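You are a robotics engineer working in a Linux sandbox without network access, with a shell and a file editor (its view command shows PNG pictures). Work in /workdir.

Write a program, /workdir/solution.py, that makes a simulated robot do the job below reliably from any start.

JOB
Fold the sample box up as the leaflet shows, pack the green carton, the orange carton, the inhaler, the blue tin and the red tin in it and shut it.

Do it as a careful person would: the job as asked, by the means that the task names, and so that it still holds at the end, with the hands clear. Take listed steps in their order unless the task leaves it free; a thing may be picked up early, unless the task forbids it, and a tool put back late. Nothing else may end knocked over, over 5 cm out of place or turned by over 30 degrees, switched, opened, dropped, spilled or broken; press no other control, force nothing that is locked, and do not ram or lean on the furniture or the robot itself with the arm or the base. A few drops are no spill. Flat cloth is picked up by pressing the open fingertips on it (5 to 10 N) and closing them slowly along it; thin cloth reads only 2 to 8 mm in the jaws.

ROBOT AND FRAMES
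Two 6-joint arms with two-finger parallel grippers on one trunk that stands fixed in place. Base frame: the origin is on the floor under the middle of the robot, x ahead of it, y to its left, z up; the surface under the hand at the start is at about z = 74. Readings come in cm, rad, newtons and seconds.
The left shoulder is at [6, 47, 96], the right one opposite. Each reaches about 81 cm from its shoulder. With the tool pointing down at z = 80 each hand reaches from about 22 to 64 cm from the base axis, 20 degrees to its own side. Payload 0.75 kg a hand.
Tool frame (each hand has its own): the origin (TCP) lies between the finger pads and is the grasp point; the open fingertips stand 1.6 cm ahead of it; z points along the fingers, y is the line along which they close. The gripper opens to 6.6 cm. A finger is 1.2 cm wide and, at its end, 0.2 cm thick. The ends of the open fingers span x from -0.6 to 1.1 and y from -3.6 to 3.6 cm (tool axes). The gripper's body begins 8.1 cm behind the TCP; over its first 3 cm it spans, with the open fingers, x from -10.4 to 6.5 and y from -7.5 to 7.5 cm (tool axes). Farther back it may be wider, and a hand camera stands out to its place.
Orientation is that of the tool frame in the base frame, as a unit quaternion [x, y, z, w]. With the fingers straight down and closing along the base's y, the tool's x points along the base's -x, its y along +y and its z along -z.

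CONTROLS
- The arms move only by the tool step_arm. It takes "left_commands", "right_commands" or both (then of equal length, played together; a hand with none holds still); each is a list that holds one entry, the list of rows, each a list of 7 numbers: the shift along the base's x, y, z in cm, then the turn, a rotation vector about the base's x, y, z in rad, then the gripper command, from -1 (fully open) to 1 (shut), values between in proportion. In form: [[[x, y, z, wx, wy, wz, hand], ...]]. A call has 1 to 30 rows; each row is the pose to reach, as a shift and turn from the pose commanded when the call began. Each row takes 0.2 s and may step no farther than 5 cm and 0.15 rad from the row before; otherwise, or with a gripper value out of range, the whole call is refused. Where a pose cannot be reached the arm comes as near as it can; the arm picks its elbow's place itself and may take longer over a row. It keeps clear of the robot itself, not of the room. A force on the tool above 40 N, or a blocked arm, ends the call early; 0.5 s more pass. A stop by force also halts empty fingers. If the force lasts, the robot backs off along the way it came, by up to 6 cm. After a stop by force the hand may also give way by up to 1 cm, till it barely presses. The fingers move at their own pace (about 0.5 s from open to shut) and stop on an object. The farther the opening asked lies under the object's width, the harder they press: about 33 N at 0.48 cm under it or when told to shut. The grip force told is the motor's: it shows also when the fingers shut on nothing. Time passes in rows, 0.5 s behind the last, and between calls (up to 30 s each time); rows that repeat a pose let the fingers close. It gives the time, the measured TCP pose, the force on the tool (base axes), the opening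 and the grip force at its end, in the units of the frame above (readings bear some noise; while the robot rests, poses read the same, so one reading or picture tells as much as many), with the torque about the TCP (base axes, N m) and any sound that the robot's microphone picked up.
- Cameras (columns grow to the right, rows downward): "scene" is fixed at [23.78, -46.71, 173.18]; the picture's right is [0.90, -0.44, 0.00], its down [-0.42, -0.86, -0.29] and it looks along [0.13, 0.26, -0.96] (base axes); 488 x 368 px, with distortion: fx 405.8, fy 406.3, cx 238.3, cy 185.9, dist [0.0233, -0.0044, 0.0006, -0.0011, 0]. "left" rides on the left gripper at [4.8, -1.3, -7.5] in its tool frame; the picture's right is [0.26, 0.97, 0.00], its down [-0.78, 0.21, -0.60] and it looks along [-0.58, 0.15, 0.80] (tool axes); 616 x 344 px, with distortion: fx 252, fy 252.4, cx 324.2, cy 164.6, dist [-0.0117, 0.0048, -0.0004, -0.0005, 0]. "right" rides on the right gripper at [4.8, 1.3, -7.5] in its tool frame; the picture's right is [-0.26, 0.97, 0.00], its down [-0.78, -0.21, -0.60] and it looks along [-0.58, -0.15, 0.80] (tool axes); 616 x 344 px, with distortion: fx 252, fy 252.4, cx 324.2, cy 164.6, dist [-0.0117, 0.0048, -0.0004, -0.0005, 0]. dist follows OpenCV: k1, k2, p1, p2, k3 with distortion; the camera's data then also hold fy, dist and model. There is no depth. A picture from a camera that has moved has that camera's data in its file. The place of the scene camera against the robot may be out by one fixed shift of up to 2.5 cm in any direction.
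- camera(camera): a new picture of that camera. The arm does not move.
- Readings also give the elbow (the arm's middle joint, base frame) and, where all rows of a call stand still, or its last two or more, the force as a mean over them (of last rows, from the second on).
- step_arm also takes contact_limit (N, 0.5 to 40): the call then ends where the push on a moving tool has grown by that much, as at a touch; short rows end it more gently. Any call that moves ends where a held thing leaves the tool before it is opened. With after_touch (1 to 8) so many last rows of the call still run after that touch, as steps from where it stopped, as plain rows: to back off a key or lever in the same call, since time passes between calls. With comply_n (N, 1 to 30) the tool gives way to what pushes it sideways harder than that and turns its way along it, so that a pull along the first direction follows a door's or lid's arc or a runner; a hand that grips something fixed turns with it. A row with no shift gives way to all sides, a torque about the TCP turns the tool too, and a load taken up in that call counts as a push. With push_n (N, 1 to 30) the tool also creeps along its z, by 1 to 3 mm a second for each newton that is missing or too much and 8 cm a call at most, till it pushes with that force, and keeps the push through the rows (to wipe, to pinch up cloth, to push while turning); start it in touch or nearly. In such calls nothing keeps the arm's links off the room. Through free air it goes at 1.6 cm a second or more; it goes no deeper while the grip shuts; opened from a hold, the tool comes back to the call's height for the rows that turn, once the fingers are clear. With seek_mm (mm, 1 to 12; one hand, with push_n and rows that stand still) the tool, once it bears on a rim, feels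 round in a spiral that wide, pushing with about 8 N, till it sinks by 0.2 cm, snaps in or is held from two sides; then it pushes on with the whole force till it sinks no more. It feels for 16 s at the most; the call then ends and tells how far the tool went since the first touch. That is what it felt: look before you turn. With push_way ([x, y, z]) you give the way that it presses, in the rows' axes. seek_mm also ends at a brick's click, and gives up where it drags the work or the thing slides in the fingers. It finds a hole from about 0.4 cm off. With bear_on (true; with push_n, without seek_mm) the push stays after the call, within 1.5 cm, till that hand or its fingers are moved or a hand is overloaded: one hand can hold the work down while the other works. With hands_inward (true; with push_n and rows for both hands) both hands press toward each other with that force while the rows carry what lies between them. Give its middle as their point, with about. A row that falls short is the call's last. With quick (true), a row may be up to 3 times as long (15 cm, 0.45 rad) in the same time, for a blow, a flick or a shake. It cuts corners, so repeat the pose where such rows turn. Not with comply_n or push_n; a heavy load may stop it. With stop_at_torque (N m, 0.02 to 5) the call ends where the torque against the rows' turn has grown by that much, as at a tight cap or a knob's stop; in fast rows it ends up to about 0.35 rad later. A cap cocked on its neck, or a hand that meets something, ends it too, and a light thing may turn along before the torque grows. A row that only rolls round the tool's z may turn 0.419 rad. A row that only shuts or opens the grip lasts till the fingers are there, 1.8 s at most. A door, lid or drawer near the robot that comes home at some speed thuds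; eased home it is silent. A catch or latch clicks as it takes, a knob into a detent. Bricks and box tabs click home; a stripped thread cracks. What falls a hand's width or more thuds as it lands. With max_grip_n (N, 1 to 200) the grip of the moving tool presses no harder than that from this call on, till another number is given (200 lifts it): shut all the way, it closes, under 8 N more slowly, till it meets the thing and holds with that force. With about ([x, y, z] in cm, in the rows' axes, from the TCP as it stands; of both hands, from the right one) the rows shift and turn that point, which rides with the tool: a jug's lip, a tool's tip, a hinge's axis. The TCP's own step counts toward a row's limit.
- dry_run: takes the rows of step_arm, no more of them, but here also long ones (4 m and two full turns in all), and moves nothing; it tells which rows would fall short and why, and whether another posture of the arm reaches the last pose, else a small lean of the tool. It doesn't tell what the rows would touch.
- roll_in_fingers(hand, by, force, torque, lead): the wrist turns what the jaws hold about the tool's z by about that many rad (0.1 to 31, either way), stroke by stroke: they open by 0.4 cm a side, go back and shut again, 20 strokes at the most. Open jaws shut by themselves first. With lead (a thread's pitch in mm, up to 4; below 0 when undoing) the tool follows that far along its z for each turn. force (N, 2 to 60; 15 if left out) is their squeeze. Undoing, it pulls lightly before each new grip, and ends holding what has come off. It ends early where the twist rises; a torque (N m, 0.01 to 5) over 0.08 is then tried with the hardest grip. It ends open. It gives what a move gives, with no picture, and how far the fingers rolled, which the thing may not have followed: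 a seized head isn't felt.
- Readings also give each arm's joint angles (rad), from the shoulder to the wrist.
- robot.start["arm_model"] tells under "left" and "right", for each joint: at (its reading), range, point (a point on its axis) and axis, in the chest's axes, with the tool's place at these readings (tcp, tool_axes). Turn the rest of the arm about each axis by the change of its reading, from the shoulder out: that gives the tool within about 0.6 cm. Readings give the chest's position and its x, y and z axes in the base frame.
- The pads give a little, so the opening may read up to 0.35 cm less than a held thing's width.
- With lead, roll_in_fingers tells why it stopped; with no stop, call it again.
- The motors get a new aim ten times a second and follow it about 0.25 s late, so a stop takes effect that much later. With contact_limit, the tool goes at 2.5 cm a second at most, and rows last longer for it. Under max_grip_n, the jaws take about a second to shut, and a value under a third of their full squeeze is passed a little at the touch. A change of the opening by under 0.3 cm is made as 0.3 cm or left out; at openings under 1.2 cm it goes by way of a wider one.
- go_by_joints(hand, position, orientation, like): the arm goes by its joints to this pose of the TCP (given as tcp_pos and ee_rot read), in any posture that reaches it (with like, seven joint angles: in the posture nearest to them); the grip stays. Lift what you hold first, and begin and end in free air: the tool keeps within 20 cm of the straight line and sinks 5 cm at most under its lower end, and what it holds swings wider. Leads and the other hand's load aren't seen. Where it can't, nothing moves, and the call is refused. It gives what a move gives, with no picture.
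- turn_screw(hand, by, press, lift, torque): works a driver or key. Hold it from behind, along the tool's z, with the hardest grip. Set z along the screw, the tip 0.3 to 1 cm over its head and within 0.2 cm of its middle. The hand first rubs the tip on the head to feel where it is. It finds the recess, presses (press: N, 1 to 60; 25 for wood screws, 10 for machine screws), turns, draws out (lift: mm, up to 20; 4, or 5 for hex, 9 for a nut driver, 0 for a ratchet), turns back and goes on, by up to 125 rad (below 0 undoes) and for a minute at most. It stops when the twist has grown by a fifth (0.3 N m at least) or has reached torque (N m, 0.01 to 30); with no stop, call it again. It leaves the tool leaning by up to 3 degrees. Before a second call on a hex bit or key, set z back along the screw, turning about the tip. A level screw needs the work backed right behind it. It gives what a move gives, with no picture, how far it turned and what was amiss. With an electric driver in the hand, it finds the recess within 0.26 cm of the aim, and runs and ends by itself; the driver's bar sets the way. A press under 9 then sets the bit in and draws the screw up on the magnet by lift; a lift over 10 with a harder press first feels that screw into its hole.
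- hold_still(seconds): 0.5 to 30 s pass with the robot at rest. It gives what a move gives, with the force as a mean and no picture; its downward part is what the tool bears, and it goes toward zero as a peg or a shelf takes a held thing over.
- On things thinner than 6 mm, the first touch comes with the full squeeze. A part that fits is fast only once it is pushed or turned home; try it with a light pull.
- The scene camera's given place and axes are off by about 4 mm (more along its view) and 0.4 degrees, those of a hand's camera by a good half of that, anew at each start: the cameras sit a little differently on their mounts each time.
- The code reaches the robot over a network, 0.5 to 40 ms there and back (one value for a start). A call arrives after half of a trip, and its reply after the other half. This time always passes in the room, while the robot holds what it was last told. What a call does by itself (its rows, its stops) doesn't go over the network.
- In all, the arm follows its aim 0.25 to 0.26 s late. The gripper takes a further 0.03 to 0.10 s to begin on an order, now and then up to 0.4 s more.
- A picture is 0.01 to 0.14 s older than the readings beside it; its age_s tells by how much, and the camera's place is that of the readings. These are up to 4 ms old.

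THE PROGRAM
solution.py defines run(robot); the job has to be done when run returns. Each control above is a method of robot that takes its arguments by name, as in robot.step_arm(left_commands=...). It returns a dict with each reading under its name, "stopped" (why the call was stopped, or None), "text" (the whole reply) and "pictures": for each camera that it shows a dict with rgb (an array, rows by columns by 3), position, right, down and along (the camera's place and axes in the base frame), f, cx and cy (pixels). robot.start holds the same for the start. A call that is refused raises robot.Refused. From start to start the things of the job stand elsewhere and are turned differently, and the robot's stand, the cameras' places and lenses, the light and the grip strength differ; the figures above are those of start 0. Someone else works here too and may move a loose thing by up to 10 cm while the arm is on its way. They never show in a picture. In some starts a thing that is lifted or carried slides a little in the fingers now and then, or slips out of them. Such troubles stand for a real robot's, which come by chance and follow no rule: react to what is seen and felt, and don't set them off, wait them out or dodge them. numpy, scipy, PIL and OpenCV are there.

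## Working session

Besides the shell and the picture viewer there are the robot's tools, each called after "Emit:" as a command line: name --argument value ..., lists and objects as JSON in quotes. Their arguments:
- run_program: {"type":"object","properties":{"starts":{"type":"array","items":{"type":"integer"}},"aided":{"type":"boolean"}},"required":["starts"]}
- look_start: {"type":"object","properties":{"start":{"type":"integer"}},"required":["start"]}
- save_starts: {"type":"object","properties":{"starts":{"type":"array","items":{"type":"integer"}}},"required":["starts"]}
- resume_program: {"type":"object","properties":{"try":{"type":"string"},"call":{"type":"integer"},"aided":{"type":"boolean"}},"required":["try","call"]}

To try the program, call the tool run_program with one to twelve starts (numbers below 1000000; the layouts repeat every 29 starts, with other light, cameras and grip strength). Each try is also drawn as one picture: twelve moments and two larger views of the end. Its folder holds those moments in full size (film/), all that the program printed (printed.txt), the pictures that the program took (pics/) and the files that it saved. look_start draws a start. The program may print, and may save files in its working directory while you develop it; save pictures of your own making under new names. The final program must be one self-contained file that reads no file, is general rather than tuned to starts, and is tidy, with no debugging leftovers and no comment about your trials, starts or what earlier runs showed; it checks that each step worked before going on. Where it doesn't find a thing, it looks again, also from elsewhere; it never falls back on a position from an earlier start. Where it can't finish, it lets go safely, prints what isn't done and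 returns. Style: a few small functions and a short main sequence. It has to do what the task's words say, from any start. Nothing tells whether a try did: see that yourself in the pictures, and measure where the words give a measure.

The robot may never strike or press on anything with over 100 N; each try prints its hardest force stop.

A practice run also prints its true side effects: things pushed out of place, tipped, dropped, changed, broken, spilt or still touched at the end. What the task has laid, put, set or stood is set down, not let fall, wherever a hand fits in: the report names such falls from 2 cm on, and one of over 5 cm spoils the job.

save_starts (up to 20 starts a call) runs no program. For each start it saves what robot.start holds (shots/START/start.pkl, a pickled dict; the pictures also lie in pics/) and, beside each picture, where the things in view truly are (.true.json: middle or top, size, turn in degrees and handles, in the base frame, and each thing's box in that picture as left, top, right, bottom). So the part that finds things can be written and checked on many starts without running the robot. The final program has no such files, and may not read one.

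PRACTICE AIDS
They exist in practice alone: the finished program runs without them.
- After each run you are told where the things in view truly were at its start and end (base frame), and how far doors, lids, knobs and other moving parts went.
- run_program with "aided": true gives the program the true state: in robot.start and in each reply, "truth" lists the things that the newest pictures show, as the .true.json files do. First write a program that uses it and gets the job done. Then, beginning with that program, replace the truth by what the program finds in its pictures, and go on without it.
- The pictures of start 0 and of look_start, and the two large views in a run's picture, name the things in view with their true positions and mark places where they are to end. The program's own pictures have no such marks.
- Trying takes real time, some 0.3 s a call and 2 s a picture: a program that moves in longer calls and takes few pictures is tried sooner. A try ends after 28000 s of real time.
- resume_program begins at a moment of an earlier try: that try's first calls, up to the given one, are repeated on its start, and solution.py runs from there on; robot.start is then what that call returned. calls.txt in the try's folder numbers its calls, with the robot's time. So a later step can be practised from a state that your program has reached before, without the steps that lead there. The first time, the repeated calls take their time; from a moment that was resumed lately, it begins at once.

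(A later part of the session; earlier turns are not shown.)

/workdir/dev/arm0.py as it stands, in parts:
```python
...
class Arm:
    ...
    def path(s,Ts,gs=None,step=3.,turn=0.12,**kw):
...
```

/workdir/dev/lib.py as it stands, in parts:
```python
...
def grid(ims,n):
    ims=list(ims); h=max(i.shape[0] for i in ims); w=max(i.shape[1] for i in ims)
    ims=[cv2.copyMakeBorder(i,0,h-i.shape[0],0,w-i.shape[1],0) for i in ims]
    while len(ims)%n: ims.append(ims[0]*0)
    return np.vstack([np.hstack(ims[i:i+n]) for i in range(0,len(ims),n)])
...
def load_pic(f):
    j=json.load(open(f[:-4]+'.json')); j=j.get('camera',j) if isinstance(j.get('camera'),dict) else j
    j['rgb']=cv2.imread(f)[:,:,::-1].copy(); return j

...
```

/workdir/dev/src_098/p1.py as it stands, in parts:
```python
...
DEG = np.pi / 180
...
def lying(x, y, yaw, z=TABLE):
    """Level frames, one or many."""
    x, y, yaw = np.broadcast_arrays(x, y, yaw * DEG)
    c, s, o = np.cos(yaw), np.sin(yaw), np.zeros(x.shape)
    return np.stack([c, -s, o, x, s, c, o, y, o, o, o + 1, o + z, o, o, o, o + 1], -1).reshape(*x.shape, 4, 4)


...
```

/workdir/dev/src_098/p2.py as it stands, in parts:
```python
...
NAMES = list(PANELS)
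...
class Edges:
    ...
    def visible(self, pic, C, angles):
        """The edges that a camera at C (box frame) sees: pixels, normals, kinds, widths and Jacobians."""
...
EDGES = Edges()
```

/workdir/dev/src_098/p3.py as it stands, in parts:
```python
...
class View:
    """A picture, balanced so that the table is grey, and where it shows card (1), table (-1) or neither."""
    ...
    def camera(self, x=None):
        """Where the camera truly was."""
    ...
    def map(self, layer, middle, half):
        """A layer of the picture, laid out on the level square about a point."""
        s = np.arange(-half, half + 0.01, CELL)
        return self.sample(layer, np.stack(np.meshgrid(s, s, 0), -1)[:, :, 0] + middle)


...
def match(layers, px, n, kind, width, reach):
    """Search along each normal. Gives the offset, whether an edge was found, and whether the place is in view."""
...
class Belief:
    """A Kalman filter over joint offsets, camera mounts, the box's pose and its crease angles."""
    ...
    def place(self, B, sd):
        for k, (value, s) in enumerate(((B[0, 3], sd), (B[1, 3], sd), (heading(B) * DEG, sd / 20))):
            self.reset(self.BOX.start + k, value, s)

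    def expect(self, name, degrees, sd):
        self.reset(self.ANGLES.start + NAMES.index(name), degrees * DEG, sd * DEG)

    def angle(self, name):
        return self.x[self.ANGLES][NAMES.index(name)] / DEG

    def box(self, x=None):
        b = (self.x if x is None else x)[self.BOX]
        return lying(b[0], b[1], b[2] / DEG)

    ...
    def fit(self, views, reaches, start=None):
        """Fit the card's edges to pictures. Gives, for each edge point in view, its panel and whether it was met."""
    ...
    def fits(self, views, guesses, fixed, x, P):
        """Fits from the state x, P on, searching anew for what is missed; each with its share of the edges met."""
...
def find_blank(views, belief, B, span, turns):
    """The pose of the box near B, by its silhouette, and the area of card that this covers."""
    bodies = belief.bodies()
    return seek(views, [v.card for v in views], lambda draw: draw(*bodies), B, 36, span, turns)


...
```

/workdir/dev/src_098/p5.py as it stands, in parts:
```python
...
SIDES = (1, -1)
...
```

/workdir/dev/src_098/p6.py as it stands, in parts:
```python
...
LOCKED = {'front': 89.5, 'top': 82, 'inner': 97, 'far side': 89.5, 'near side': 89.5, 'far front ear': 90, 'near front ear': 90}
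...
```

```bash
cd /workdir && sed -n 372,524p solution.py; cat dev/build.py; ls dev | head -120
```

```text
    return (s[j] + 0.25 * np.clip((a - c) / np.minimum(a - 2 * b + c, -1e-6), -1, 1)) * width, (score[r, j] > 0) & seen, seen


# ---------------------------------------------------------------- what is known: calibration, box pose, crease angles

class Belief:
    """A Kalman filter over joint offsets, camera mounts, the box's pose and its crease angles."""
    JOINTS = {'right': slice(0, 6), 'left': slice(12, 18)}
    CAMERA = {'right': slice(6, 12), 'left': slice(18, 24), 'scene': slice(24, 30)}
    BOX, ANGLES = slice(30, 33), slice(33, 33 + len(NAMES))

    def __init__(self):
        self.forget()

    def forget(self):
        arm = np.r_[np.array([1, 0.6, 0.6, 2, 1.5, 2.5]) * DEG, [0.3 * DEG] * 3, [0.3] * 3]
        sd = np.r_[arm, arm, [0.5 * DEG] * 3, [1.5] * 3, np.full(3 + len(NAMES), 1e-4)]
        self.x, self.P, self.tint = np.zeros(len(sd)), np.diag(sd ** 2), {}

    def reset(self, index, value, sd):
        self.P[index, :] = self.P[:, index] = 0
        self.x[index], self.P[index, index] = value, sd ** 2

    def place(self, B, sd):
        for k, (value, s) in enumerate(((B[0, 3], sd), (B[1, 3], sd), (heading(B) * DEG, sd / 20))):
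            self.reset(self.BOX.start + k, value, s)

    def expect(self, name, degrees, sd):
        self.reset(self.ANGLES.start + NAMES.index(name), degrees * DEG, sd * DEG)

    def angle(self, name):
        return self.x[self.ANGLES][NAMES.index(name)] / DEG

    def box(self, x=None):
        b = (self.x if x is None else x)[self.BOX]
        return lying(b[0], b[1], b[2] / DEG)

    def frames(self, angles={}):
        return panel_frames([angles.get(name, self.angle(name)) * DEG for name in NAMES])

    def bodies(self, angles={}):
        return [at(T, slab) for T, slab in zip(self.frames(angles), EDGES.slabs)]

    def fit(self, views, reaches, start=None):
        """Fit the card's edges to pictures. Gives, for each edge point in view, its panel and whether it was met."""
        size = len(self.x)
        play = np.concatenate([np.repeat([0.08 * DEG, 0.04] if v.name in SIGN else [0.01 * DEG, 0.01], 3) for v in views])
        W = np.diag(np.r_[np.zeros(size), play ** -2.])
        W[:size, :size] = inv(self.P)
        x0 = np.r_[self.x, 0 * play]
        x, A = x0.copy(), np.zeros((len(views), 6, len(x0)))
        if start is not None:
            x[self.BOX] = *start[:2, 3], heading(start) * DEG

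        def eye(i, x):
            return inv(self.box(x)) @ views[i].camera(x) @ twist(x[size + 6 * i:][:6])
        for i, view in enumerate(views):
            back = inv(eye(i, x))
            for k in np.r_[self.JOINTS.get(view.name, []), self.CAMERA[view.name], self.BOX, size + 6 * i + np.arange(6)]:
                D = back @ eye(i, x + 1e-5 * (np.arange(len(x)) == k))
                A[i, :, int(k)] = np.array([D[2, 1], D[0, 2], D[1, 0], *D[:3, 3]]) / 1e-5
        for reach in reaches:
            rows = []
            for i, view in enumerate(views):
                px, n, kind, width, by_camera, by_angle, panel = EDGES.visible(view.pic, eye(i, x), x[self.ANGLES])
                J = by_camera @ A[i]
                J[:, self.ANGLES] = by_angle
                if len(px):
                    rows.append((J, kind, width, panel, *match(view.layers, px, n, kind, width, reach)))
            need(rows, 'the box is out of sight')
            J, kind, width, panel, offset, found, seen = map(np.concatenate, zip(*rows))
            dx = np.zeros(len(x))
            for k in range(5):
                sd = max(0.7, reach / (2 + k)) * np.sqrt(width)
                w = (found & ((kind == OUTLINE) | (reach <= 10))) / (1 + ((offset - J @ dx) / sd) ** 2) ** 2 / (4 * sd ** 2)
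                H = J.T @ (J * w[:, None]) + W
                dx = np.linalg.solve(H, J.T @ (w * offset) - W @ (x - x0))
            x += dx
        P = inv(H)[:size, :size]
        self.x, self.P = x[:size], (P + P.T) / 2
        return panel[seen], (found & (np.abs(offset - J @ dx) < 1.5 * np.sqrt(width)))[seen]

    def refit(self, views, guesses, fixed, turns):
        """Search for the box and for the guessed angles, then fit. Gives the share of the edges met and the panels missed."""
        for name in NAMES[1:]:
            if name in guesses or abs(self.angle(name)) > 1:
                self.expect(name, guesses.get(name, self.angle(name)), 0.5 if name in fixed else 3)
        for span, turns in ((12, turns), (1, range(-2, 3))):
            self.place(find_blank(views, self, self.box(), span, turns)[0], 0.4)
            for name, guess in guesses.items():
                self.expect(name, find_angle(views, self, name, guess), 6)
        panel, met = self.fit(views, (7, 5, 4, 3, 3))
        seen, hit = (np.bincount(panel, w, len(NAMES)) for w in (None, met))
        return met.mean(), [name for name, n, k in zip(NAMES, seen, hit) if k < 0.35 * n - 2 and name not in ('base', *fixed)]

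    def fits(self, views, guesses, fixed, x, P):
        """Fits from the state x, P on, searching anew for what is missed; each with its share of the edges met."""
        turns = range(-24, 25, 4)
        for k in range(1, 4):
            self.x, self.P = x.copy(), P.copy()
            share, missed = self.refit(views, guesses, fixed, turns)
            yield share - 0.01 * k, self.x, self.P
            if share < 0.5 and len(turns) < 20:
                turns = range(-90, 91, 4)
            elif set(missed) <= set(guesses):
                break
            guesses = {**{name: self.angle(name) for name in missed}, **guesses}

    def update(self, views, cases, fixed, least):
        """Keep the best fit to new pictures from these sets of guesses, unless less than the `least` share of the edges is met."""
        before = least, self.x, self.P
        results = [result for guesses in cases for result in self.fits(views, guesses, fixed, *before[1:])]
        share, self.x, self.P = max(before, *results, key=lambda result: result[0])
        return share > least


# ---------------------------------------------------------------- finding things

DRAWINGS = np.array([(22.2, -15, 2, 4.5), (22.2, -5, 1.7, 4.5), (22.2, 5.2, 1.8, 4.4), (21.4, 15.3, 2.1, 4.6),
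                     (13.6, -15.1, 3.6, 3.8), (13.1, -5.4, 3.4, 2.6), (13.3, 4.9, 2.7, 2.6), (13.8, 15.1, 2.3, 4.5),
                     (4.9, 10.1, 3.7, 4), (4.5, -10, 4, 3.2)])       # on the leaflet: up, left, half height, half width


def block(x, y, z):
    return np.array(list(product(x, y, z)), float)


def disc(radius, z):
    return np.array([(*polar(angle, radius), height) for angle in range(0, 360, 20) for height in z])


BOARD = block((-7.9, 7.9), (-13.9, 13.9), [0])


def find_blank(views, belief, B, span, turns):
    """The pose of the box near B, by its silhouette, and the area of card that this covers."""
    bodies = belief.bodies()
    return seek(views, [v.card for v in views], lambda draw: draw(*bodies), B, 36, span, turns)


def find_angle(views, belief, name, guess):
    """The angle of a crease, by the box's silhouette."""
    B, angles = belief.box(), np.arange(-30, 109, 3.)
    middle = at(B, (0, -6, 0))
    maps = [(view.map(view.card, middle, 36), view.camera()[:3, 3]) for view in views]
    score = -0.002 * (angles - guess) ** 2
    for k, angle in enumerate(angles):
        bodies = [at(B, P) for P in belief.bodies({name: angle})]
        score[k] += sum(np.vdot(card, silhouette(bodies, eye, middle, 36)) for card, eye in maps) * CELL ** 2
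        score[k] -= 20 * sum(max(0, TABLE - 0.3 - P[:, 2].min()) for P in bodies)
    return angles[score.argmax()]


"""build.py final | build.py key=value ..."""
import glob,sys
src=''.join(open(f).read() for f in sorted(glob.glob('/workdir/src/p[0-9].py')))
if sys.argv[1:]!=['final']:
    cfg={}
    for a in sys.argv[1:]:
        k,v=a.split('=',1); cfg[k]=int(v) if v.isdigit() and k!='resume' else open(v[1:]).read() if v.startswith('@') else v
    src+=open('/workdir/dev/harness.py').read()+'\n\nCONFIG = %r\n'%cfg
compile(src,'solution.py','exec'); open('/workdir/solution.py','w').write(src); print(len(src.split('\n')),'lines')
D.pkl
D2.pkl
__pycache__
a1.py
a2.py
a3.py
a4.py
a5.py
all.sh
arm0.py
at.py
bd.py
build.py
c1.py
c2.py
c3.py
c4.py
c5.py
c6.py
c7.py
c8.py
c9.py
calls.py
cl.py
core.py
devkit.py
e1.py
e2.py
ed.py
final_093.py
final_097.py
final_098.py
fold.py
fs.py
g1.py
g2.py
harness.py
hauls
kin.py
lay.pkl
lay.py
lg.py
lib.py
mock.py
mock2.py
mv.py
obs.py
p2.py
patch1.txt
pv.txt
rb.py
rb2.py
rebuild.py
rect.py
rl.py
s1.py
s10.py
s11.py
s12.py
s13.py
s2.py
s20.py
s21.py
s22.py
s23.py
s24.py
s25.py
s26.py
s27.py
s3.py
s4.py
s5.py
s6.py
s7.py
s8.py
s9.py
sheet.py
sq.py
src_081
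src_082
src_086
src_089
src_089b
src_091
src_091run
src_092
src_093
src_097
src_098
st.py
st2.py
st3.py
state_093_start211.pkl
t1.py
t10.py
t11.py
t12.py
t13.py
t14.py
t2.py
t3.py
t4.py
t5.py
t6.py
t7.py
t8.py
t9.py
tips.py
top.py
track.py
u1.py
v1.py
v2.py
v3.py
v4.py
vs.py
```

```bash
cd /workdir && ls -lt --time-style=full-iso dev/*.py /tmp/*.py 2>/dev/null | head -8; for f in $(ls -t dev/*.py /tmp/*.py 2>/dev/null | grep -v final_ | head -3); do echo "=== $f"; head -60 $f; done; nproc; ls runs/098_start224 | head; ls runs/098_start224/pics | tail -40
```

```text
-rw-r--r-- 1 agent agent  1232 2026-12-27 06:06:22.373993160 +0000 dev/s27.py
-rw-r--r-- 1 agent agent 85292 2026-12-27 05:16:35.612242158 +0000 dev/final_098.py
-rw-r--r-- 1 agent agent   505 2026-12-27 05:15:21.394368633 +0000 dev/s26.py
-rw-r--r-- 1 agent agent   528 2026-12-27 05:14:58.233863076 +0000 dev/s25.py
-rw-r--r-- 1 agent agent  1826 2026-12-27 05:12:57.214391557 +0000 dev/s24.py
-rw-r--r-- 1 agent agent 85113 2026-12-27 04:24:03.013326005 +0000 dev/final_097.py
-rw-r--r-- 1 agent agent  2743 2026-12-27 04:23:44.994970417 +0000 dev/mock2.py
-rw-r--r-- 1 agent agent   822 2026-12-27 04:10:13.148990280 +0000 dev/s23.py
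=== dev/s27.py
from lib import *
run=sys.argv[1]; d='/workdir/runs/'+run
P=sorted((int(os.path.basename(p).split('_')[0]),os.path.basename(p).split('_')[1][:-4],p) for p in glob.glob(d+'/pics/*.png'))
b=Belief(); V=lambda e:View(e[1],load_pic(e[2]),b)
P0=[e for e in P if e[0]>2]
views=[V(P0[0])]
B,area=find_blank(views,b,lying(35,-18,0),22,range(-45,46,5)); b.place(B,4)
b.fit(views,(10,7,4,3),find_blank(views,b,B,5,range(-6,7,2))[0]); i=1
for count in (8,6):
    for _ in range(count):
        v=V(P0[i]); i+=1
        b.fit([v],(14,10,7,4,3,3),find_blank([v],b,b.box(),6,range(-8,9,2))[0])
    i+=2
for n,a in {**LOCKED,'far wing':90,'near wing':92,'flap':66,'far back ear':68,'near back ear':68}.items(): b.expect(n,a,3)
b.place(lying(38,-12,0),3)
trip=[P[j:j+3] for j in range(len(P)-2) if [e[1] for e in P[j:j+3]]==['scene','left','right'] and P[j][0]>=int(sys.argv[2])]
ims=[]
for t in trip:
    vs=[V(e) for e in t]
    ok=b.update(vs,[{},{'far back ear':75,'near back ear':75},{'back':5,'lid':35}],LOCKED,0.4)
    print(t[0][0],ok,xyw(b.box()),' '.join('%s=%.0f'%(SHORT[n],b.angle(n)) for n in TRUE if n not in LOCKED))
    ims.append(cv2.resize(bgr(vs[2],str(t[0][0])),None,fx=0.78,fy=0.78))
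cv2.imwrite('/tmp/v.png',grid(ims[:16],4))
=== dev/s26.py
from lib import *
for f in sorted(glob.glob('/workdir/dev/hauls/*.pkl')):
    o=pickle.load(open(f,'rb'))[-1]
    b=belief_of(o); vs=[View(e[1],load_pic(e[2]),b) for e in o['after']]; b.update(vs,[{}],LOCKED,0.4); B=b.box()
    room=Room(); s=''
    for sm in SAMPLES:
        T,q=sm.find(vs[1],B@lying(*sm.slot,90,0.3),15,room,1)
        P=at(inv(B)@T,sm.points)
        s+=' | %s q%.2f x%.1f b%.1f f%.1f'%(sm.name[:3],q,8.5-np.abs(P[:,0]).max(),P[:,1].min()+7.5,5.9-P[:,1].max())
    print(f[-16:-4],s)
=== dev/s25.py
from lib import *
rng=np.random.default_rng(0); res=[]
for f in sorted(glob.glob('/workdir/dev/hauls/*.pkl')):
    for o in pickle.load(open(f,'rb'))[1::3]:
        b=belief_of(o); B=b.box(); vs=[View('scene',load_pic(o['scene'][2]),b),View('right',load_pic(o['after'][2][2]),b)]
        d=rng.uniform(3,10); A=shift(*polar(rng.uniform(0,360),d),0)@B
        res.append((d,distance(find_blank(vs,b,A,12,[0])[0],A)))
res=np.array(res); print(len(res),'missed',(res[:,1]<=2).sum(),'largest error',np.abs(res[:,0]-res[:,1]).max())
2
calls.txt
film
film.png
pics
printed.txt
solution.py
938_scene.json
938_scene.png
939_left.json
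939_left.png
940_right.json
940_right.png
947_scene.json
947_scene.png
948_left.json
948_left.png
949_right.json
949_right.png
970_scene.json
970_scene.png
971_left.json
971_left.png
972_right.json
972_right.png
976_scene.json
976_scene.png
977_left.json
977_left.png
978_right.json
978_right.png
982_scene.json
982_scene.png
983_left.json
983_left.png
984_right.json
984_right.png
988_scene.json
988_scene.png
989_left.json
989_left.png
990_right.json
990_right.png
998_scene.json
998_scene.png
999_left.json
999_left.png
```

```bash
cd /workdir && sed -n '835,900p' runs/098_start224/calls.txt | cut -c1-170; cat dev/lib.py | head -40; awk '/^def crease_lid/,/^def spread_ear/' solution.py
```

```text
835 1219.2 s step_arm
836 1220.7 s step_arm
837 1224.8 s step_arm
838 1226.1 s step_arm
839 1227.2 s step_arm
840 1228.9 s step_arm
841 1228.9 s camera
842 1229.0 s camera
843 1229.0 s camera
844 1231.1 s step_arm
845 1234.8 s step_arm
846 1236.5 s step_arm
847 1236.5 s camera
848 1236.6 s camera
849 1236.6 s camera
850 1240.5 s step_arm
851 1246.2 s step_arm
852 1248.2 s step_arm
853 1250.8 s step_arm
854 1252.1 s step_arm
855 1253.8 s step_arm
856 1253.8 s camera
857 1253.8 s camera
858 1253.9 s camera
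859 1258.0 s step_arm
860 1262.1 s step_arm
861 1263.4 s step_arm
862 1264.9 s step_arm
863 1265.8 s step_arm
864 1267.3 s step_arm
865 1268.0 s step_arm
866 1270.3 s step_arm
867 1274.0 s step_arm
868 1276.5 s step_arm
869 1278.6 s step_arm
870 1282.7 s step_arm
871 1284.0 s step_arm
872 1285.7 s step_arm
873 1291.6 s step_arm
874 1292.7 s step_arm
875 1293.9 s step_arm
876 1295.2 s step_arm
877 1299.4 s step_arm
878 1301.1 s step_arm
879 1302.8 s step_arm
880 1302.8 s camera
881 1302.8 s camera
882 1302.9 s camera
883 1308.7 s step_arm
884 1310.3 s step_arm
885 1312.1 s step_arm
886 1312.1 s camera
887 1312.1 s camera
888 1312.2 s camera
889 1317.6 s step_arm
890 1319.3 s step_arm
891 1321.0 s step_arm
892 1321.0 s camera
893 1321.1 s camera
894 1321.1 s camera
895 1326.2 s step_arm
896 1327.9 s step_arm
897 1329.6 s step_arm
898 1329.6 s camera
899 1329.6 s camera
900 1329.7 s camera
import glob,os,sys,pickle,json,time
for _f in sorted(glob.glob('/workdir/src/p[0-9].py')): exec(compile(open(_f).read(),_f,'exec'),globals())
np.set_printoptions(precision=2,suppress=True,linewidth=170)
def things(n):
    T={}
    for f in glob.glob(f'/workdir/shots/{n}/pics/*.true.json'):
        for t in json.load(open(f))['things']: T[t['name']]=t
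    return T
def grid(ims,n):
    ims=list(ims); h=max(i.shape[0] for i in ims); w=max(i.shape[1] for i in ims)
    ims=[cv2.copyMakeBorder(i,0,h-i.shape[0],0,w-i.shape[1],0) for i in ims]
    while len(ims)%n: ims.append(ims[0]*0)
    return np.vstack([np.hstack(ims[i:i+n]) for i in range(0,len(ims),n)])
def xyw(T): return '(%5.1f %5.1f %4.0f)'%(T[0,3],T[1,3],heading(T))
def records(run):
    d=glob.glob('/workdir/runs/%s'%run)[0]; out=[]
    with open(d+'/looks.pkl','rb') as f:
        try:
            while True: out.append(pickle.load(f))
        except EOFError: pass
    return out
def calls(run):
    d=glob.glob('/workdir/runs/%s'%run)[0]; out=[]
    with open(d+'/calls.pkl','rb') as f:
        try:
            while True: out.append(pickle.load(f))
        except EOFError: pass
    return out
def belief_of(st):
    import copy; b=Belief(); b.__dict__.update(copy.deepcopy(st['belief'])); return b
def views_of(rec,b):
    return [View(n,dict(p,rgb=cv2.imdecode(p['png'],1)),b) for n,p in rec['pics']]
def bgr(v,label=''):
    im=np.ascontiguousarray(v.pic['rgb'][:,:,::-1]); cv2.putText(im,label,(4,16),0,0.55,(255,0,255),2); return im
def load_pic(f):
    j=json.load(open(f[:-4]+'.json')); j=j.get('camera',j) if isinstance(j.get('camera'),dict) else j
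    j['rgb']=cv2.imread(f)[:,:,::-1].copy(); return j

TRUE = {'front': 'front wall', 'top': 'wall top', 'inner': 'inner wall', 'back': 'back wall', 'lid': 'lid', 'flap': 'lid flap'}
for _a, _b in (('far', 'left'), ('near', 'right')):
def crease_lid(job):
    """The folds of leaflet step 7, which are made while the table still backs the lid."""
    for k, panel in enumerate(LID_PARTS):
        panel.fold(job, [p.stance for p in LID_PARTS[k + 1:]])


# ---------------------------------------------------------------- raising the back wall and the lid

def on_lid(back, lid, flap=0, panel='lid'):
    angles = {'back': back, 'lid': lid, 'flap': flap}
    return panel_frames([angles.get(name, 0) * DEG for name in NAMES])[NAMES.index(panel)]


def spreading(end, side, width, z=CARD):
    return lying(6 * end, -9.9, 90 - 9 * end, 0) @ jaws(side, 25, width, 0, z), width


def on_wing(side, back, lid=0):
    return on_lid(back, lid) @ tool(leaning(-45), side * X, np.array([8.6, -19.5, 2]))


def holding_down(v):
    return tool(leaning(23), Y, np.array([-4, v, 0.4]))


SPREAD = {end: Stance('right', lambda side: [spreading(end, side, w)[0] for w in (0.2, OPEN)], SIDES) for end in SIDES}
HOLD = Stance('left', lambda v: [holding_down(v)], (-1, 0.3))
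RAISE = Stance('right', lambda side: [on_wing(side, back, 4) for back in (0, 45, 90)], SIDES)


def spread_ear(job, end):
```

```bash
cd /workdir && for r in runs/098_start*; do echo -n "$r: "; ls $r/pics/*.png | xargs -n1 basename | sed 's/.png//' | sort -n | awk -F_ '{n[NR]=$1;c[NR]=$2} END{for(i=1;i<=NR-2;i++) if(c[i]=="scene"&&c[i+1]=="left"&&c[i+2]=="right"&&n[i]>600) printf "%s ", n[i]; print ""}'; done; awk '/^class Arm/,/^class Room/' solution.py | head -120
```

```text
runs/098_start224: 667 684 690 704 719 733 747 761 776 793 807 816 822 836 851 863 869 881 887 896 920 926 932 938 947 970 976 982 988 998 1022 1045 1054 1081 
runs/098_start225: 601 610 625 640 654 668 683 694 704 713 740 764 784 804 824 844 889 
runs/098_start226: 615 630 645 660 674 688 703 714 724 733 763 784 803 821 839 858 900 
runs/098_start227: 605 619 633 642 657 672 686 700 714 729 741 751 760 786 807 826 849 870 893 934 
runs/098_start228: 611 626 641 656 671 685 699 714 729 739 751 760 786 804 822 843 862 883 902 944 
runs/098_start229: 613 622 637 650 665 680 695 709 721 730 757 780 798 817 832 853 876 924 
runs/098_start230: 610 625 640 655 665 675 684 710 735 753 775 797 818 836 873 936 
runs/098_start231: 613 622 637 652 666 680 695 705 716 725 751 773 793 812 831 850 898 
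runs/098_start232: 603 618 633 647 661 676 685 700 713 727 742 752 762 771 797 821 839 856 873 892 937 
runs/098_start240: 603 618 633 647 656 671 680 695 709 723 738 748 757 767 776 800 824 842 861 879 897 939 
runs/098_start241: 612 627 636 651 665 679 694 706 716 725 751 774 795 813 826 846 866 912 954 1002 
runs/098_start242: 601 616 630 644 659 674 686 699 708 736 762 779 797 816 834 878 
class Arm:
    """Moves the true tool along poses, leading each joint by what its give and its friction hold back."""

    def __init__(self, robot, belief, side):
        self.robot, self.belief, self.side, self.sign = robot, belief, side, SIGN[side]
        self.reading, self.width = robot.start, robot.start[side + '_gripper_width']
        self.drag, self.crept, self.clicks, self.other = np.zeros(6), False, 0, None
        self.restart()

    def restart(self):
        """Take it that the arm is meant to be where it is."""
        self.wanted, self.push, self.leaning = self.joints(), np.zeros(3), np.zeros(3)
        self.aim = fk(self.sign, self.wanted - SAG * loads(self.sign, self.wanted, self.push, 0)[0])

    def joints(self):
        return np.delete(self.reading[self.side + '_joint angles'], 2)

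    def offsets(self):
        return self.belief.x[Belief.JOINTS[self.side]]

    def pose(self):
        return fk(self.sign, self.joints() + self.offsets())

    @property
    def goal(self):
        return fk(self.sign, self.wanted + self.offsets())

    def opening(self):
        return self.reading[self.side + '_gripper_width']

    def rows(self, stops, speed, push, finger, free, bearing):
        """For each row: the pose to command, the opening, the joint angles meant, and the state of their friction."""
        rows, A, w0, drag, pushed = [], self.goal, self.width, self.drag, self.push
        q0 = self.joints() if free else self.wanted
        for stop in stops:
            B, w1 = stop if isinstance(stop, tuple) else (A, stop) if np.isscalar(stop) else (stop, w0)
            d, r = B[:3, 3] - A[:3, 3], rotvec(B[:3, :3] @ A[:3, :3].T)
            for f in fractions(max(norm(d) / (0.2 * speed), norm(r) / min(0.13, 0.02 * speed), norm(push - pushed) / 10,
                                   abs(w1 - w0) / (0.2 * speed))):
                q = ik(self.sign, between(A, B, f)) - self.offsets()
                roll = q0[5] + (q[5] - q0[5] + np.pi) % (2 * np.pi) - np.pi
                q[5] = np.clip(roll, -3.03, 3.03) if abs(roll) < 3.3 else q[5]
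                weight, load = loads(self.sign, q, pushed + (push - pushed) * f, finger)
                lead = -SOFT * load if push.any() else q - q0
                lead[1] += bearing
                drag, q0 = np.clip(drag + lead / (0.1 * DEG), -1, 1), q
                aim = fk(self.sign, q - SAG * weight - SOFT * load + drag * (STICK + RUB * np.abs(weight)))
                rows.append((aim, w0 + (w1 - w0) * f, q, drag))
            A, w0, pushed = B, w1, push
        return rows

    def move(self, *stops, speed=12, push=(0, 0, 0), finger=0, free=False, bearing=False, rest=0, holding=False, **options):
        """Go through the stops: poses, openings, or (pose, opening). Fails if the robot stops short.

        When `bearing` on something that springs, the shoulder is not let up.
        """
        push = np.array(push, float)
        if free:
            self.aim, self.leaning = shift(*-self.leaning) @ self.aim, np.zeros(3)
        rows = self.rows(stops, speed, push, finger, free, bearing)
        rows += rows[-1:] * max(rest, int(rows[-1][1] != (rows[-2][1] if rows[1:] else self.width)))
        rows = [(T, w, q, drag) for (T, _, q, drag), w in zip(rows, [self.width] + [row[1] for row in rows])]
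        while rows:
            rows = list(bridged(self.aim, rows))
            part, rows = rows[:30], rows[30:]
            commands = [[*(T[:3, 3] - self.aim[:3, 3]), *rotvec(T[:3, :3] @ self.aim[:3, :3].T),
                         float(np.clip(1 - 2 * w / OPEN, -1, 1))] for T, w, _, _ in part]
            self.reading = self.robot.step_arm(**{self.side + '_commands': [commands]}, **options)
            (self.aim, self.width, self.wanted, self.drag), self.push = part[-1], push
            self.clicks += self.reading.get('heard', '').count('click')
            stopped = self.reading['stopped']
            if stopped or 'out of reach' in self.reading['text']:
                self.restart()
                if f'({self.other.side} hand)' in (stopped or ''):
                    self.other.reading = self.reading
                    self.other.restart()
                slipped = re.search(r'row (\d+).*left the tool', stopped or '')
                need(slipped and not holding)
                rows = part[max(0, min(int(slipped[1]), len(part)) - 2):] + rows
        self.crept |= 'push_n' in options
        if free:
            read, meant = fk(self.sign, self.joints()), fk(self.sign, self.wanted)
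            miss = np.clip(read[:3, 3] - meant[:3, 3], -1.5, 1.5) * (0.35, 0.35, 0.9 if self.crept else 0.35)
            self.aim = pose(self.aim[:3, :3] @ rot(0.35 * rotvec(meant[:3, :3].T @ read[:3, :3])), self.aim[:3, 3] + miss)
            self.crept = False

    def press(self, *stops, force=13, rub=0, **options):
        """Move while bearing down on the table; rub is the push that it takes to slide."""
        push = rub - (force + 2) * Z
        if abs(push[2] - self.push[2]) > 7:
            self.move(self.goal, push=push, finger=options.get('finger', 0))
        self.move(*stops, push=push, push_n=force, push_way=[0, 0, -1], **options)

    def land(self, T, finger=0, force=4):
        """Let the fingertips sink gently onto what lies under them at T."""
        self.move(shift(0, 0, 0.7) @ T, free=True)
        self.press(self.goal, force=force, finger=finger, rest=4)
        self.sunk(0.7)

    def sunk(self, depth):
        """Take note that pressing has led the tool so much deeper."""
        self.aim, self.wanted = shift(0, 0, -depth) @ self.aim, ik(self.sign, shift(0, 0, -depth) @ self.goal) - self.offsets()

    def follow(self, *stops, tries=2, speed=6, **options):
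        """Move against a load, leaning into it by as much as the tool trails."""
        for _ in range(tries):
            self.move(*stops, speed=speed, **options)
            miss, stops = fk(self.sign, self.joints())[:3, 3] - fk(self.sign, self.wanted)[:3, 3], (self.goal,)
            if norm(miss) < 0.15:
                break
            miss *= min(0.7, 0.4 / norm(miss))
            self.aim, self.leaning = shift(*miss) @ self.aim, self.leaning + miss

    def insist(self, *stops, **options):
        """Follow, and take it up again where a stop cuts it short."""
        for _ in range(3):
            with suppress(Failed):
                return self.follow(*stops, **options)

    def settle(self, tolerance=0.2):
```

```bash
cd /workdir/dev && cat > s28.py <<'E'
from lib import *
import copy
def prepare(run):
    d='/workdir/runs/'+run
    P=sorted((int(os.path.basename(p).split('_')[0]),os.path.basename(p).split('_')[1][:-4],p) for p in glob.glob(d+'/pics/*.png'))
    b=Belief(); V=lambda e:View(e[1],load_pic(e[2]),b)
    P0=[e for e in P if e[0]>2]
    views=[V(P0[0])]
    B,area=find_blank(views,b,lying(35,-18,0),22,range(-45,46,5)); b.place(B,4)
    b.fit(views,(10,7,4,3),find_blank(views,b,B,5,range(-6,7,2))[0]); i=1
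    for count in (8,6):
        for _ in range(count):
            v=V(P0[i]); i+=1
            b.fit([v],(14,10,7,4,3,3),find_blank([v],b,b.box(),6,range(-8,9,2))[0])
        i+=2
    for n,a in {**LOCKED,'far wing':90,'near wing':92,'flap':66,'far back ear':62,'near back ear':62}.items(): b.expect(n,a,3)
    b.place(lying(38,-12,0),3)
    trip={P[j][0]:P[j:j+3] for j in range(len(P)-2) if [e[1] for e in P[j:j+3]]==['scene','left','right']}
    return b,V,trip
def best(b,vs,cases):
    x,P=b.x,b.P
    res=[(r[0],k,r[1],r[2]) for k,g in enumerate(cases) for r in b.fits(vs,g,LOCKED,x,P)]
    out=[]
    for k in range(len(cases)):
        r=max((r for r in res if r[1]==k),key=lambda r:r[0]); b.x,b.P=r[2],r[3]
        out.append('%.3f far %.0f near %.0f'%(r[0],b.angle('far back ear'),b.angle('near back ear')))
    r=max(res,key=lambda r:r[0]); b.x,b.P=r[2],r[3]
    return out
for spec in sys.argv[1:]:
    run,*ns=spec.split(','); ns=list(map(int,ns)); b,V,trip=prepare('098_start'+run)
    vs=[V(e) for e in trip[ns[0]]]
    for _ in range(2): o=best(b,vs,[{},{'far back ear':62,'near back ear':62}])
    print(run,ns[0],'before',o,flush=True)
    for n,name in zip(ns[1:],('near back ear','far back ear') if SIDES[0]<0 else ('far back ear','near back ear')):
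        b.expect(name,86,3)
        print(run,n,name,best(b,[V(e) for e in trip[n]],[{},{name:70}]),flush=True)
E
export OMP_NUM_THREADS=1 OPENBLAS_NUM_THREADS=1
(timeout 200 python s28.py 224,851,863,881 225,694,704,713 226,714,724,733 227,741,751,760 228,739,751,760 229,709,721,730 > /tmp/a.txt 2>&1 &
timeout 200 python s28.py 224,851,869,887 230,665,675,684 231,705,716,725 232,752,762,771 240,757,767,776 241,706,716,725 242,686,699,708 > /tmp/b.txt 2>&1; wait); cat /tmp/a.txt /tmp/b.txt
```

```text
224 851 before ['0.580 far 61 near 65', '0.566 far 27 near 65']
224 863 far back ear ['0.526 far 72 near 67', '0.536 far 72 near 67']
224 881 near back ear ['0.576 far 72 near 86', '0.570 far 72 near 69']
225 694 before ['0.858 far 86 near 66', '0.858 far 86 near 66']
225 704 far back ear ['0.829 far 85 near 66', '0.830 far 85 near 66']
225 713 near back ear ['0.857 far 83 near 87', '0.803 far 84 near 70']
226 714 before ['0.865 far 85 near 63', '0.867 far 88 near 63']
226 724 far back ear ['0.848 far 87 near 63', '0.848 far 87 near 63']
226 733 near back ear ['0.846 far 84 near 87', '0.821 far 84 near 70']
227 741 before ['0.824 far 82 near 62', '0.830 far 85 near 62']
227 751 far back ear ['0.845 far 85 near 62', '0.844 far 85 near 62']
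227 760 near back ear ['0.817 far 84 near 86', '0.792 far 84 near 71']
228 739 before ['0.836 far 84 near 67', '0.836 far 84 near 67']
228 751 far back ear ['0.835 far 87 near 67', '0.835 far 84 near 67']
228 760 near back ear ['0.854 far 85 near 87', '0.828 far 86 near 70']
229 709 before ['0.852 far 86 near 66', '0.850 far 86 near 66']
229 721 far back ear ['0.827 far 86 near 66', '0.824 far 85 near 66']
229 730 near back ear ['0.179 far 85 near 86', '0.188 far 73 near 63']
224 851 before ['0.580 far 61 near 65', '0.566 far 27 near 65']
224 869 far back ear ['0.615 far 86 near 66', '0.610 far 43 near 66']
224 887 near back ear ['0.616 far 85 near 87', '0.607 far 85 near 71']
230 665 before ['0.853 far 87 near 64', '0.854 far 87 near 64']
230 675 far back ear ['0.853 far 86 near 64', '0.853 far 86 near 64']
230 684 near back ear ['0.838 far 85 near 87', '0.773 far 85 near 67']
231 705 before ['0.853 far 87 near 64', '0.853 far 87 near 64']
231 716 far back ear ['0.832 far 87 near 63', '0.834 far 87 near 63']
231 725 near back ear ['0.792 far 87 near 86', '0.734 far 87 near 67']
232 752 before ['0.874 far 88 near 64', '0.874 far 88 near 64']
232 762 far back ear ['0.847 far 87 near 64', '0.843 far 87 near 64']
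232 771 near back ear ['0.147 far 102 near 88', '0.164 far 102 near 65']
240 757 before ['0.809 far 68 near 62', '0.803 far 66 near 60']
240 767 far back ear ['0.822 far 87 near 62', '0.818 far 88 near 62']
240 776 near back ear ['0.849 far 85 near 86', '0.816 far 85 near 73']
241 706 before ['0.835 far 85 near 61', '0.849 far 85 near 64']
241 716 far back ear ['0.845 far 85 near 64', '0.843 far 85 near 64']
241 725 near back ear ['0.815 far 83 near 85', '0.760 far 83 near 68']
242 686 before ['0.827 far 85 near 64', '0.827 far 85 near 64']
242 699 far back ear ['0.865 far 87 near 64', '0.862 far 87 near 64']
242 708 near back ear ['0.545 far 87 near 87', '0.445 far 82 near 63']
```

```bash
cd /workdir/dev && cat > s29.py <<'E'
import sys; args=sys.argv[1:]; sys.argv=sys.argv[:1]
exec(open('s28.py').read())
b,V,trip=prepare('098_start224')
print('offsets',b.x[:30]/np.r_[[DEG]*9,[1]*3,[DEG]*9,[1]*3,[DEG]*3,[1]*3])
ims=[]
for n in (836,851,863,869,881):
    vs=[V(e) for e in trip[n]]
    for _ in range(2): o=best(b,vs,[{}])
    panel,met=b.fit(vs,(3,))
    print(n,o,xyw(b.box()),' '.join('%s:%d/%d'%(SHORT.get(nm,nm),met[panel==k].sum(),(panel==k).sum()) for k,nm in enumerate(NAMES)))
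    for v in vs:
        im=bgr(v,str(n)); eye=inv(b.box())@v.camera()
        px,nn,kind,width,*_=EDGES.visible(v.pic,eye,b.x[b.ANGLES])
        if len(px):
            off,found,seen=match(v.layers,px,nn,kind,width,3)
            print('   ',v.name,seen.sum(),(found&seen).sum())
            for p,f,s in zip(px,found,seen):
                if s: cv2.circle(im,tuple(int(round(c)) for c in p),1,(0,255,0) if f else (0,0,255),-1)
        if n in (851,863,869): ims.append(im)
cv2.imwrite('/tmp/v.png',grid(ims,3))
E
OMP_NUM_THREADS=1 timeout 120 python s29.py
```

```text
offsets [ 1.4   0.29 -0.54 -3.99 -2.43 -3.36  0.18 -0.12 -0.14 -0.05  0.27 -0.33  0.39  0.   -0.19 -3.24  0.68 -0.87  0.04 -0.03  0.01 -0.16 -0.13  0.1   0.17  0.35  0.04  2.03
  0.53 -0.33]
836 ['0.570 far 61 near 64'] ( 40.4  -5.1   -0) base:16/41 front:55/89 top:63/89 inner:0/0 back:68/101 lid:38/75 flap:41/74 FS:42/67 FFE:0/0 FBE:28/54 FW:17/45 far tab:0/0 NS:92/151 NFE:0/0 NBE:31/44 NW:34/75 near tab:0/0
    scene 304 274
    left 334 106
    right 246 225
851 ['0.583 far 60 near 66'] ( 40.8  -5.1    0) base:19/42 front:56/90 top:59/89 inner:1/1 back:68/100 lid:38/73 flap:42/76 FS:39/65 FFE:0/0 FBE:17/40 FW:26/43 far tab:0/0 NS:92/151 NFE:0/0 NBE:30/44 NW:44/76 near tab:0/0
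    scene 283 252
    left 332 109
    right 273 255
863 ['0.540 far 72 near 67'] ( 42.4  -3.2    1) base:13/30 front:53/86 top:38/58 inner:1/1 back:51/80 lid:28/57 flap:48/76 FS:17/38 FFE:0/0 FBE:16/32 FW:42/57 far tab:0/0 NS:34/78 NFE:0/1 NBE:12/26 NW:47/93 near tab:0/0
    scene 181 165
    left 343 123
    right 190 171
869 ['0.628 far 70 near 66'] ( 42.4  -3.2    1) base:14/42 front:57/93 top:64/90 inner:1/1 back:66/105 lid:44/80 flap:58/85 FS:46/68 FFE:0/0 FBE:36/53 FW:31/46 far tab:0/0 NS:102/151 NFE:0/1 NBE:27/43 NW:78/116 near tab:0/0
    scene 331 298
    left 340 118
    right 302 281
881 ['0.587 far 70 near 67'] ( 42.5  -3.2   -0) base:13/31 front:53/87 top:37/64 inner:0/1 back:63/96 lid:48/76 flap:49/73 FS:45/67 FFE:0/0 FBE:32/47 FW:41/55 far tab:0/0 NS:34/78 NFE:0/0 NBE:12/31 NW:55/100 near tab:0/0
    scene 278 257
    left 340 124
    right 188 168
```

View /tmp/v.png

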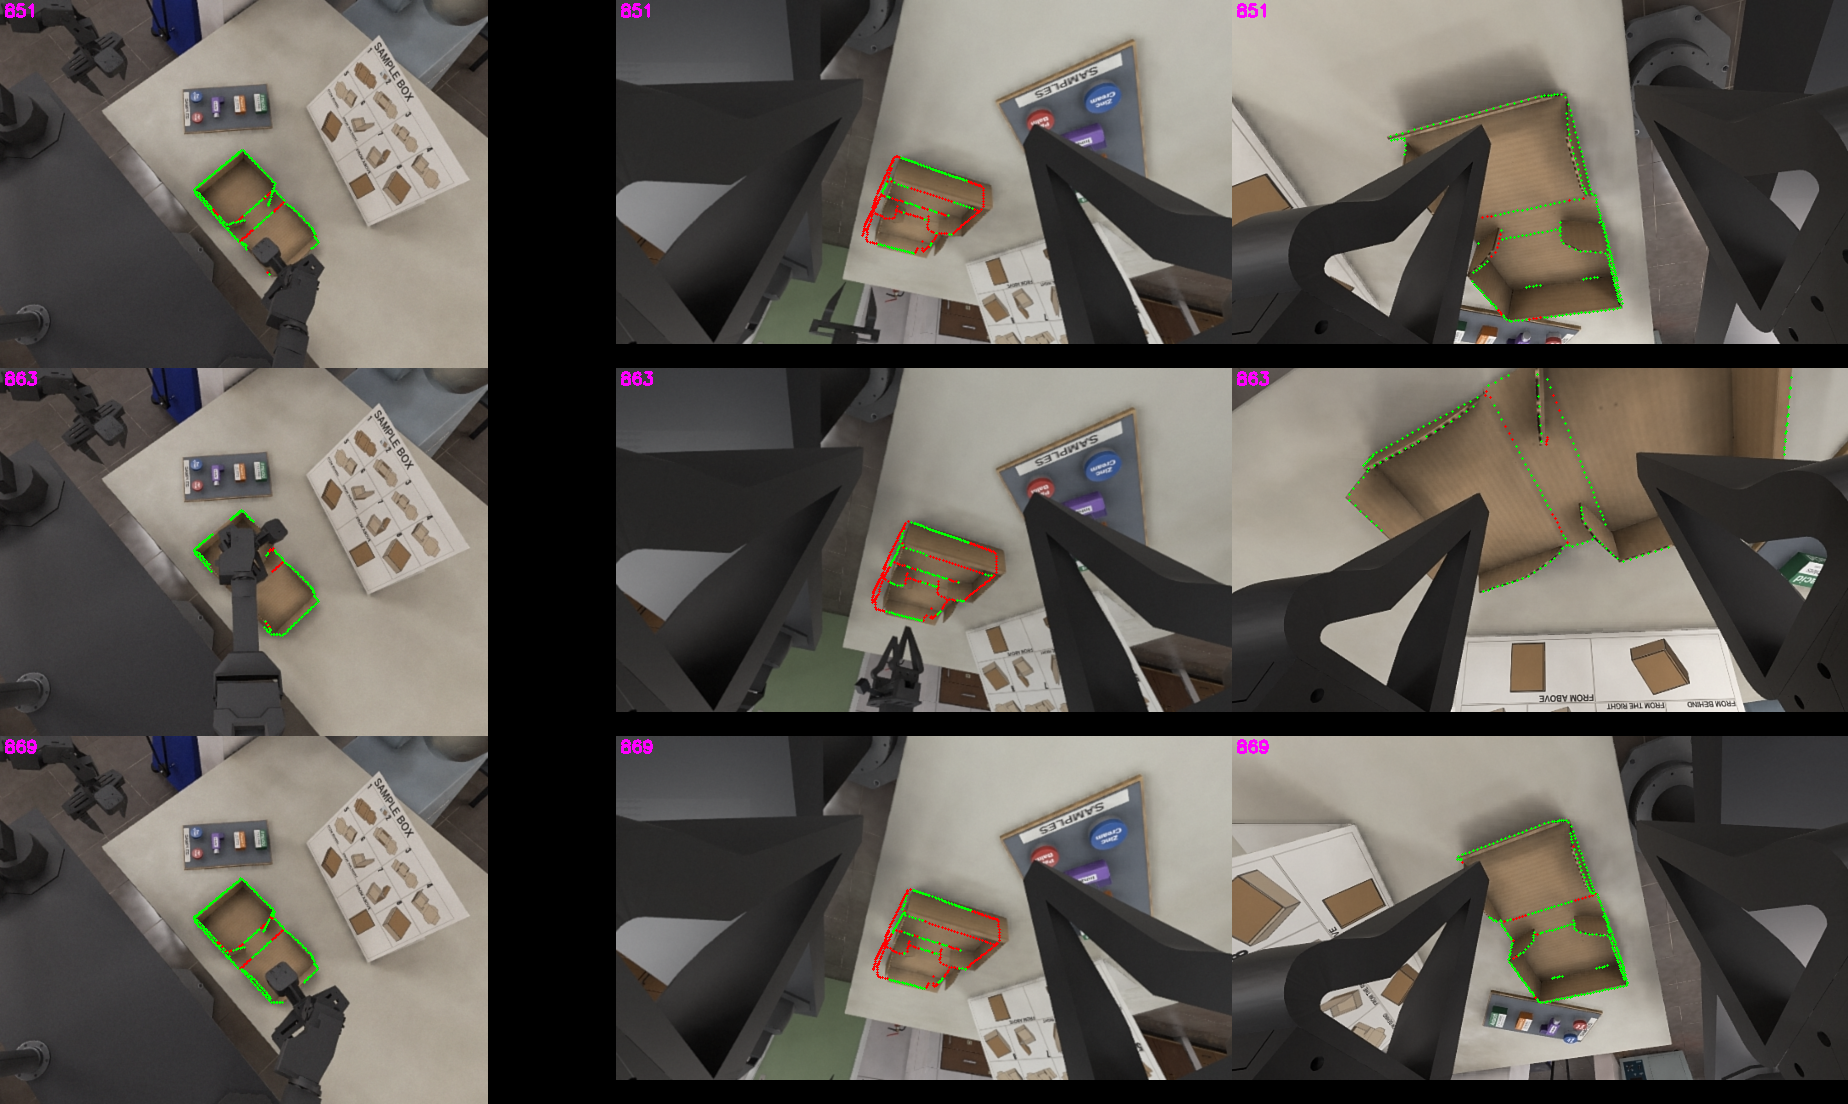

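```bash
cd /workdir/dev && cat > s30.py <<'E'
import sys; args=sys.argv[1:]; sys.argv=sys.argv[:1]
exec(open('s28.py').read())
b,V,trip=prepare('098_start224')
print(sorted(trip))
b0=copy.deepcopy((b.x,b.P))
vs=[V(e) for e in trip[851]]
for _ in range(2): best(b,vs,[{}])
keep=b.x.copy(),b.P.copy()
for n,name in ((863,'far back ear'),(881,'near back ear')):
    b.expect(name,86,3); vs=[V(e) for e in trip[n]]; x,P=b.x.copy(),b.P.copy()
    for pair in ((0,1),(0,2)):
        b.x,b.P=x.copy(),P.copy(); print(n,[vs[k].name for k in pair],best(b,[vs[k] for k in pair],[{}]))
b.x,b.P=keep
vs=[V(e) for e in trip[851]]
print('left before',b.x[12:18]/DEG)
for k in range(12,18): b.P[k,k]+=(1*DEG)**2
panel,met=b.fit(vs,(14,10,7,4,3,3)); print('left after',b.x[12:18]/DEG,met.mean())
for n in sorted(trip)[::3]:
    j=load_pic(trip[n][1][2]); print(n,np.round(j['position'],1),np.round(j['along'],2))
E
OMP_NUM_THREADS=1 timeout 120 python s30.py; cat ../runs/098_start224/printed.txt | head -20
```

```text
[63, 79, 96, 113, 123, 141, 159, 174, 188, 203, 219, 235, 242, 248, 264, 271, 286, 293, 309, 327, 344, 358, 372, 386, 401, 418, 432, 446, 455, 460, 565, 571, 580, 585, 667, 684, 690, 704, 719, 733, 747, 761, 776, 793, 807, 816, 822, 836, 851, 863, 869, 881, 887, 896, 920, 926, 932, 938, 947, 970, 976, 982, 988, 998, 1022, 1045, 1054, 1081]
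863 ['scene', 'left'] ['0.569 far 86 near 65']
863 ['scene', 'right'] ['0.835 far 85 near 65']
881 ['scene', 'left'] ['0.506 far 64 near 85']
881 ['scene', 'right'] ['0.857 far 85 near 86']
left before [ 0.36  0.09 -0.28 -3.17  0.7  -1.08]
left after [ 2.08  1.33 -1.47 -4.35  0.57 -2.7 ] 0.8357870894677236
63 [ 27.3  21.7 104.3] [ 0.26 -0.75 -0.61]
113 [ 27.3  21.7 104.3] [ 0.26 -0.75 -0.61]
159 [ 27.6  20.1 103.8] [ 0.25 -0.74 -0.62]
203 [ 27.6  20.1 103.8] [ 0.25 -0.74 -0.62]
242 [ 27.6  20.1 103.8] [ 0.25 -0.74 -0.62]
271 [ 27.4  16.8 104.2] [ 0.25 -0.74 -0.62]
309 [ 27.4  16.8 104.2] [ 0.25 -0.75 -0.62]
358 [ 27.4  16.8 104.2] [ 0.25 -0.75 -0.62]
401 [ 27.4  16.8 104.2] [ 0.25 -0.75 -0.62]
446 [ 27.4  16.8 104.2] [ 0.25 -0.75 -0.62]
565 [30.6 -2.8 94. ] [ 0.62  0.04 -0.79]
585 [35.8 14.4 94.7] [ 0.64 -0.33 -0.69]
690 [ 27.6  37.6 104. ] [ 0.28 -0.75 -0.6 ]
733 [ 27.7  37.5 104.1] [ 0.28 -0.75 -0.6 ]
776 [ 27.7  37.5 104.1] [ 0.28 -0.75 -0.6 ]
816 [ 27.5  38.2 104. ] [ 0.28 -0.75 -0.6 ]
851 [ 27.8  37.6 104.2] [ 0.28 -0.75 -0.61]
881 [ 27.5  37.5 103.8] [ 0.27 -0.75 -0.6 ]
920 [ 27.5  30.9 104.3] [ 0.27 -0.75 -0.61]
938 [ 27.5  30.9 104.1] [ 0.27 -0.75 -0.61]
976 [ 27.6  31.4 104.1] [ 0.27 -0.75 -0.6 ]
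998 [ 27.4  32.6 104. ] [ 0.27 -0.75 -0.6 ]
1054 [ 27.5  33.7 104.1] [ 0.27 -0.75 -0.61]
Stopped, as the back wall does not stand. Not done: raise the lid, pack the samples, shut the lid
```

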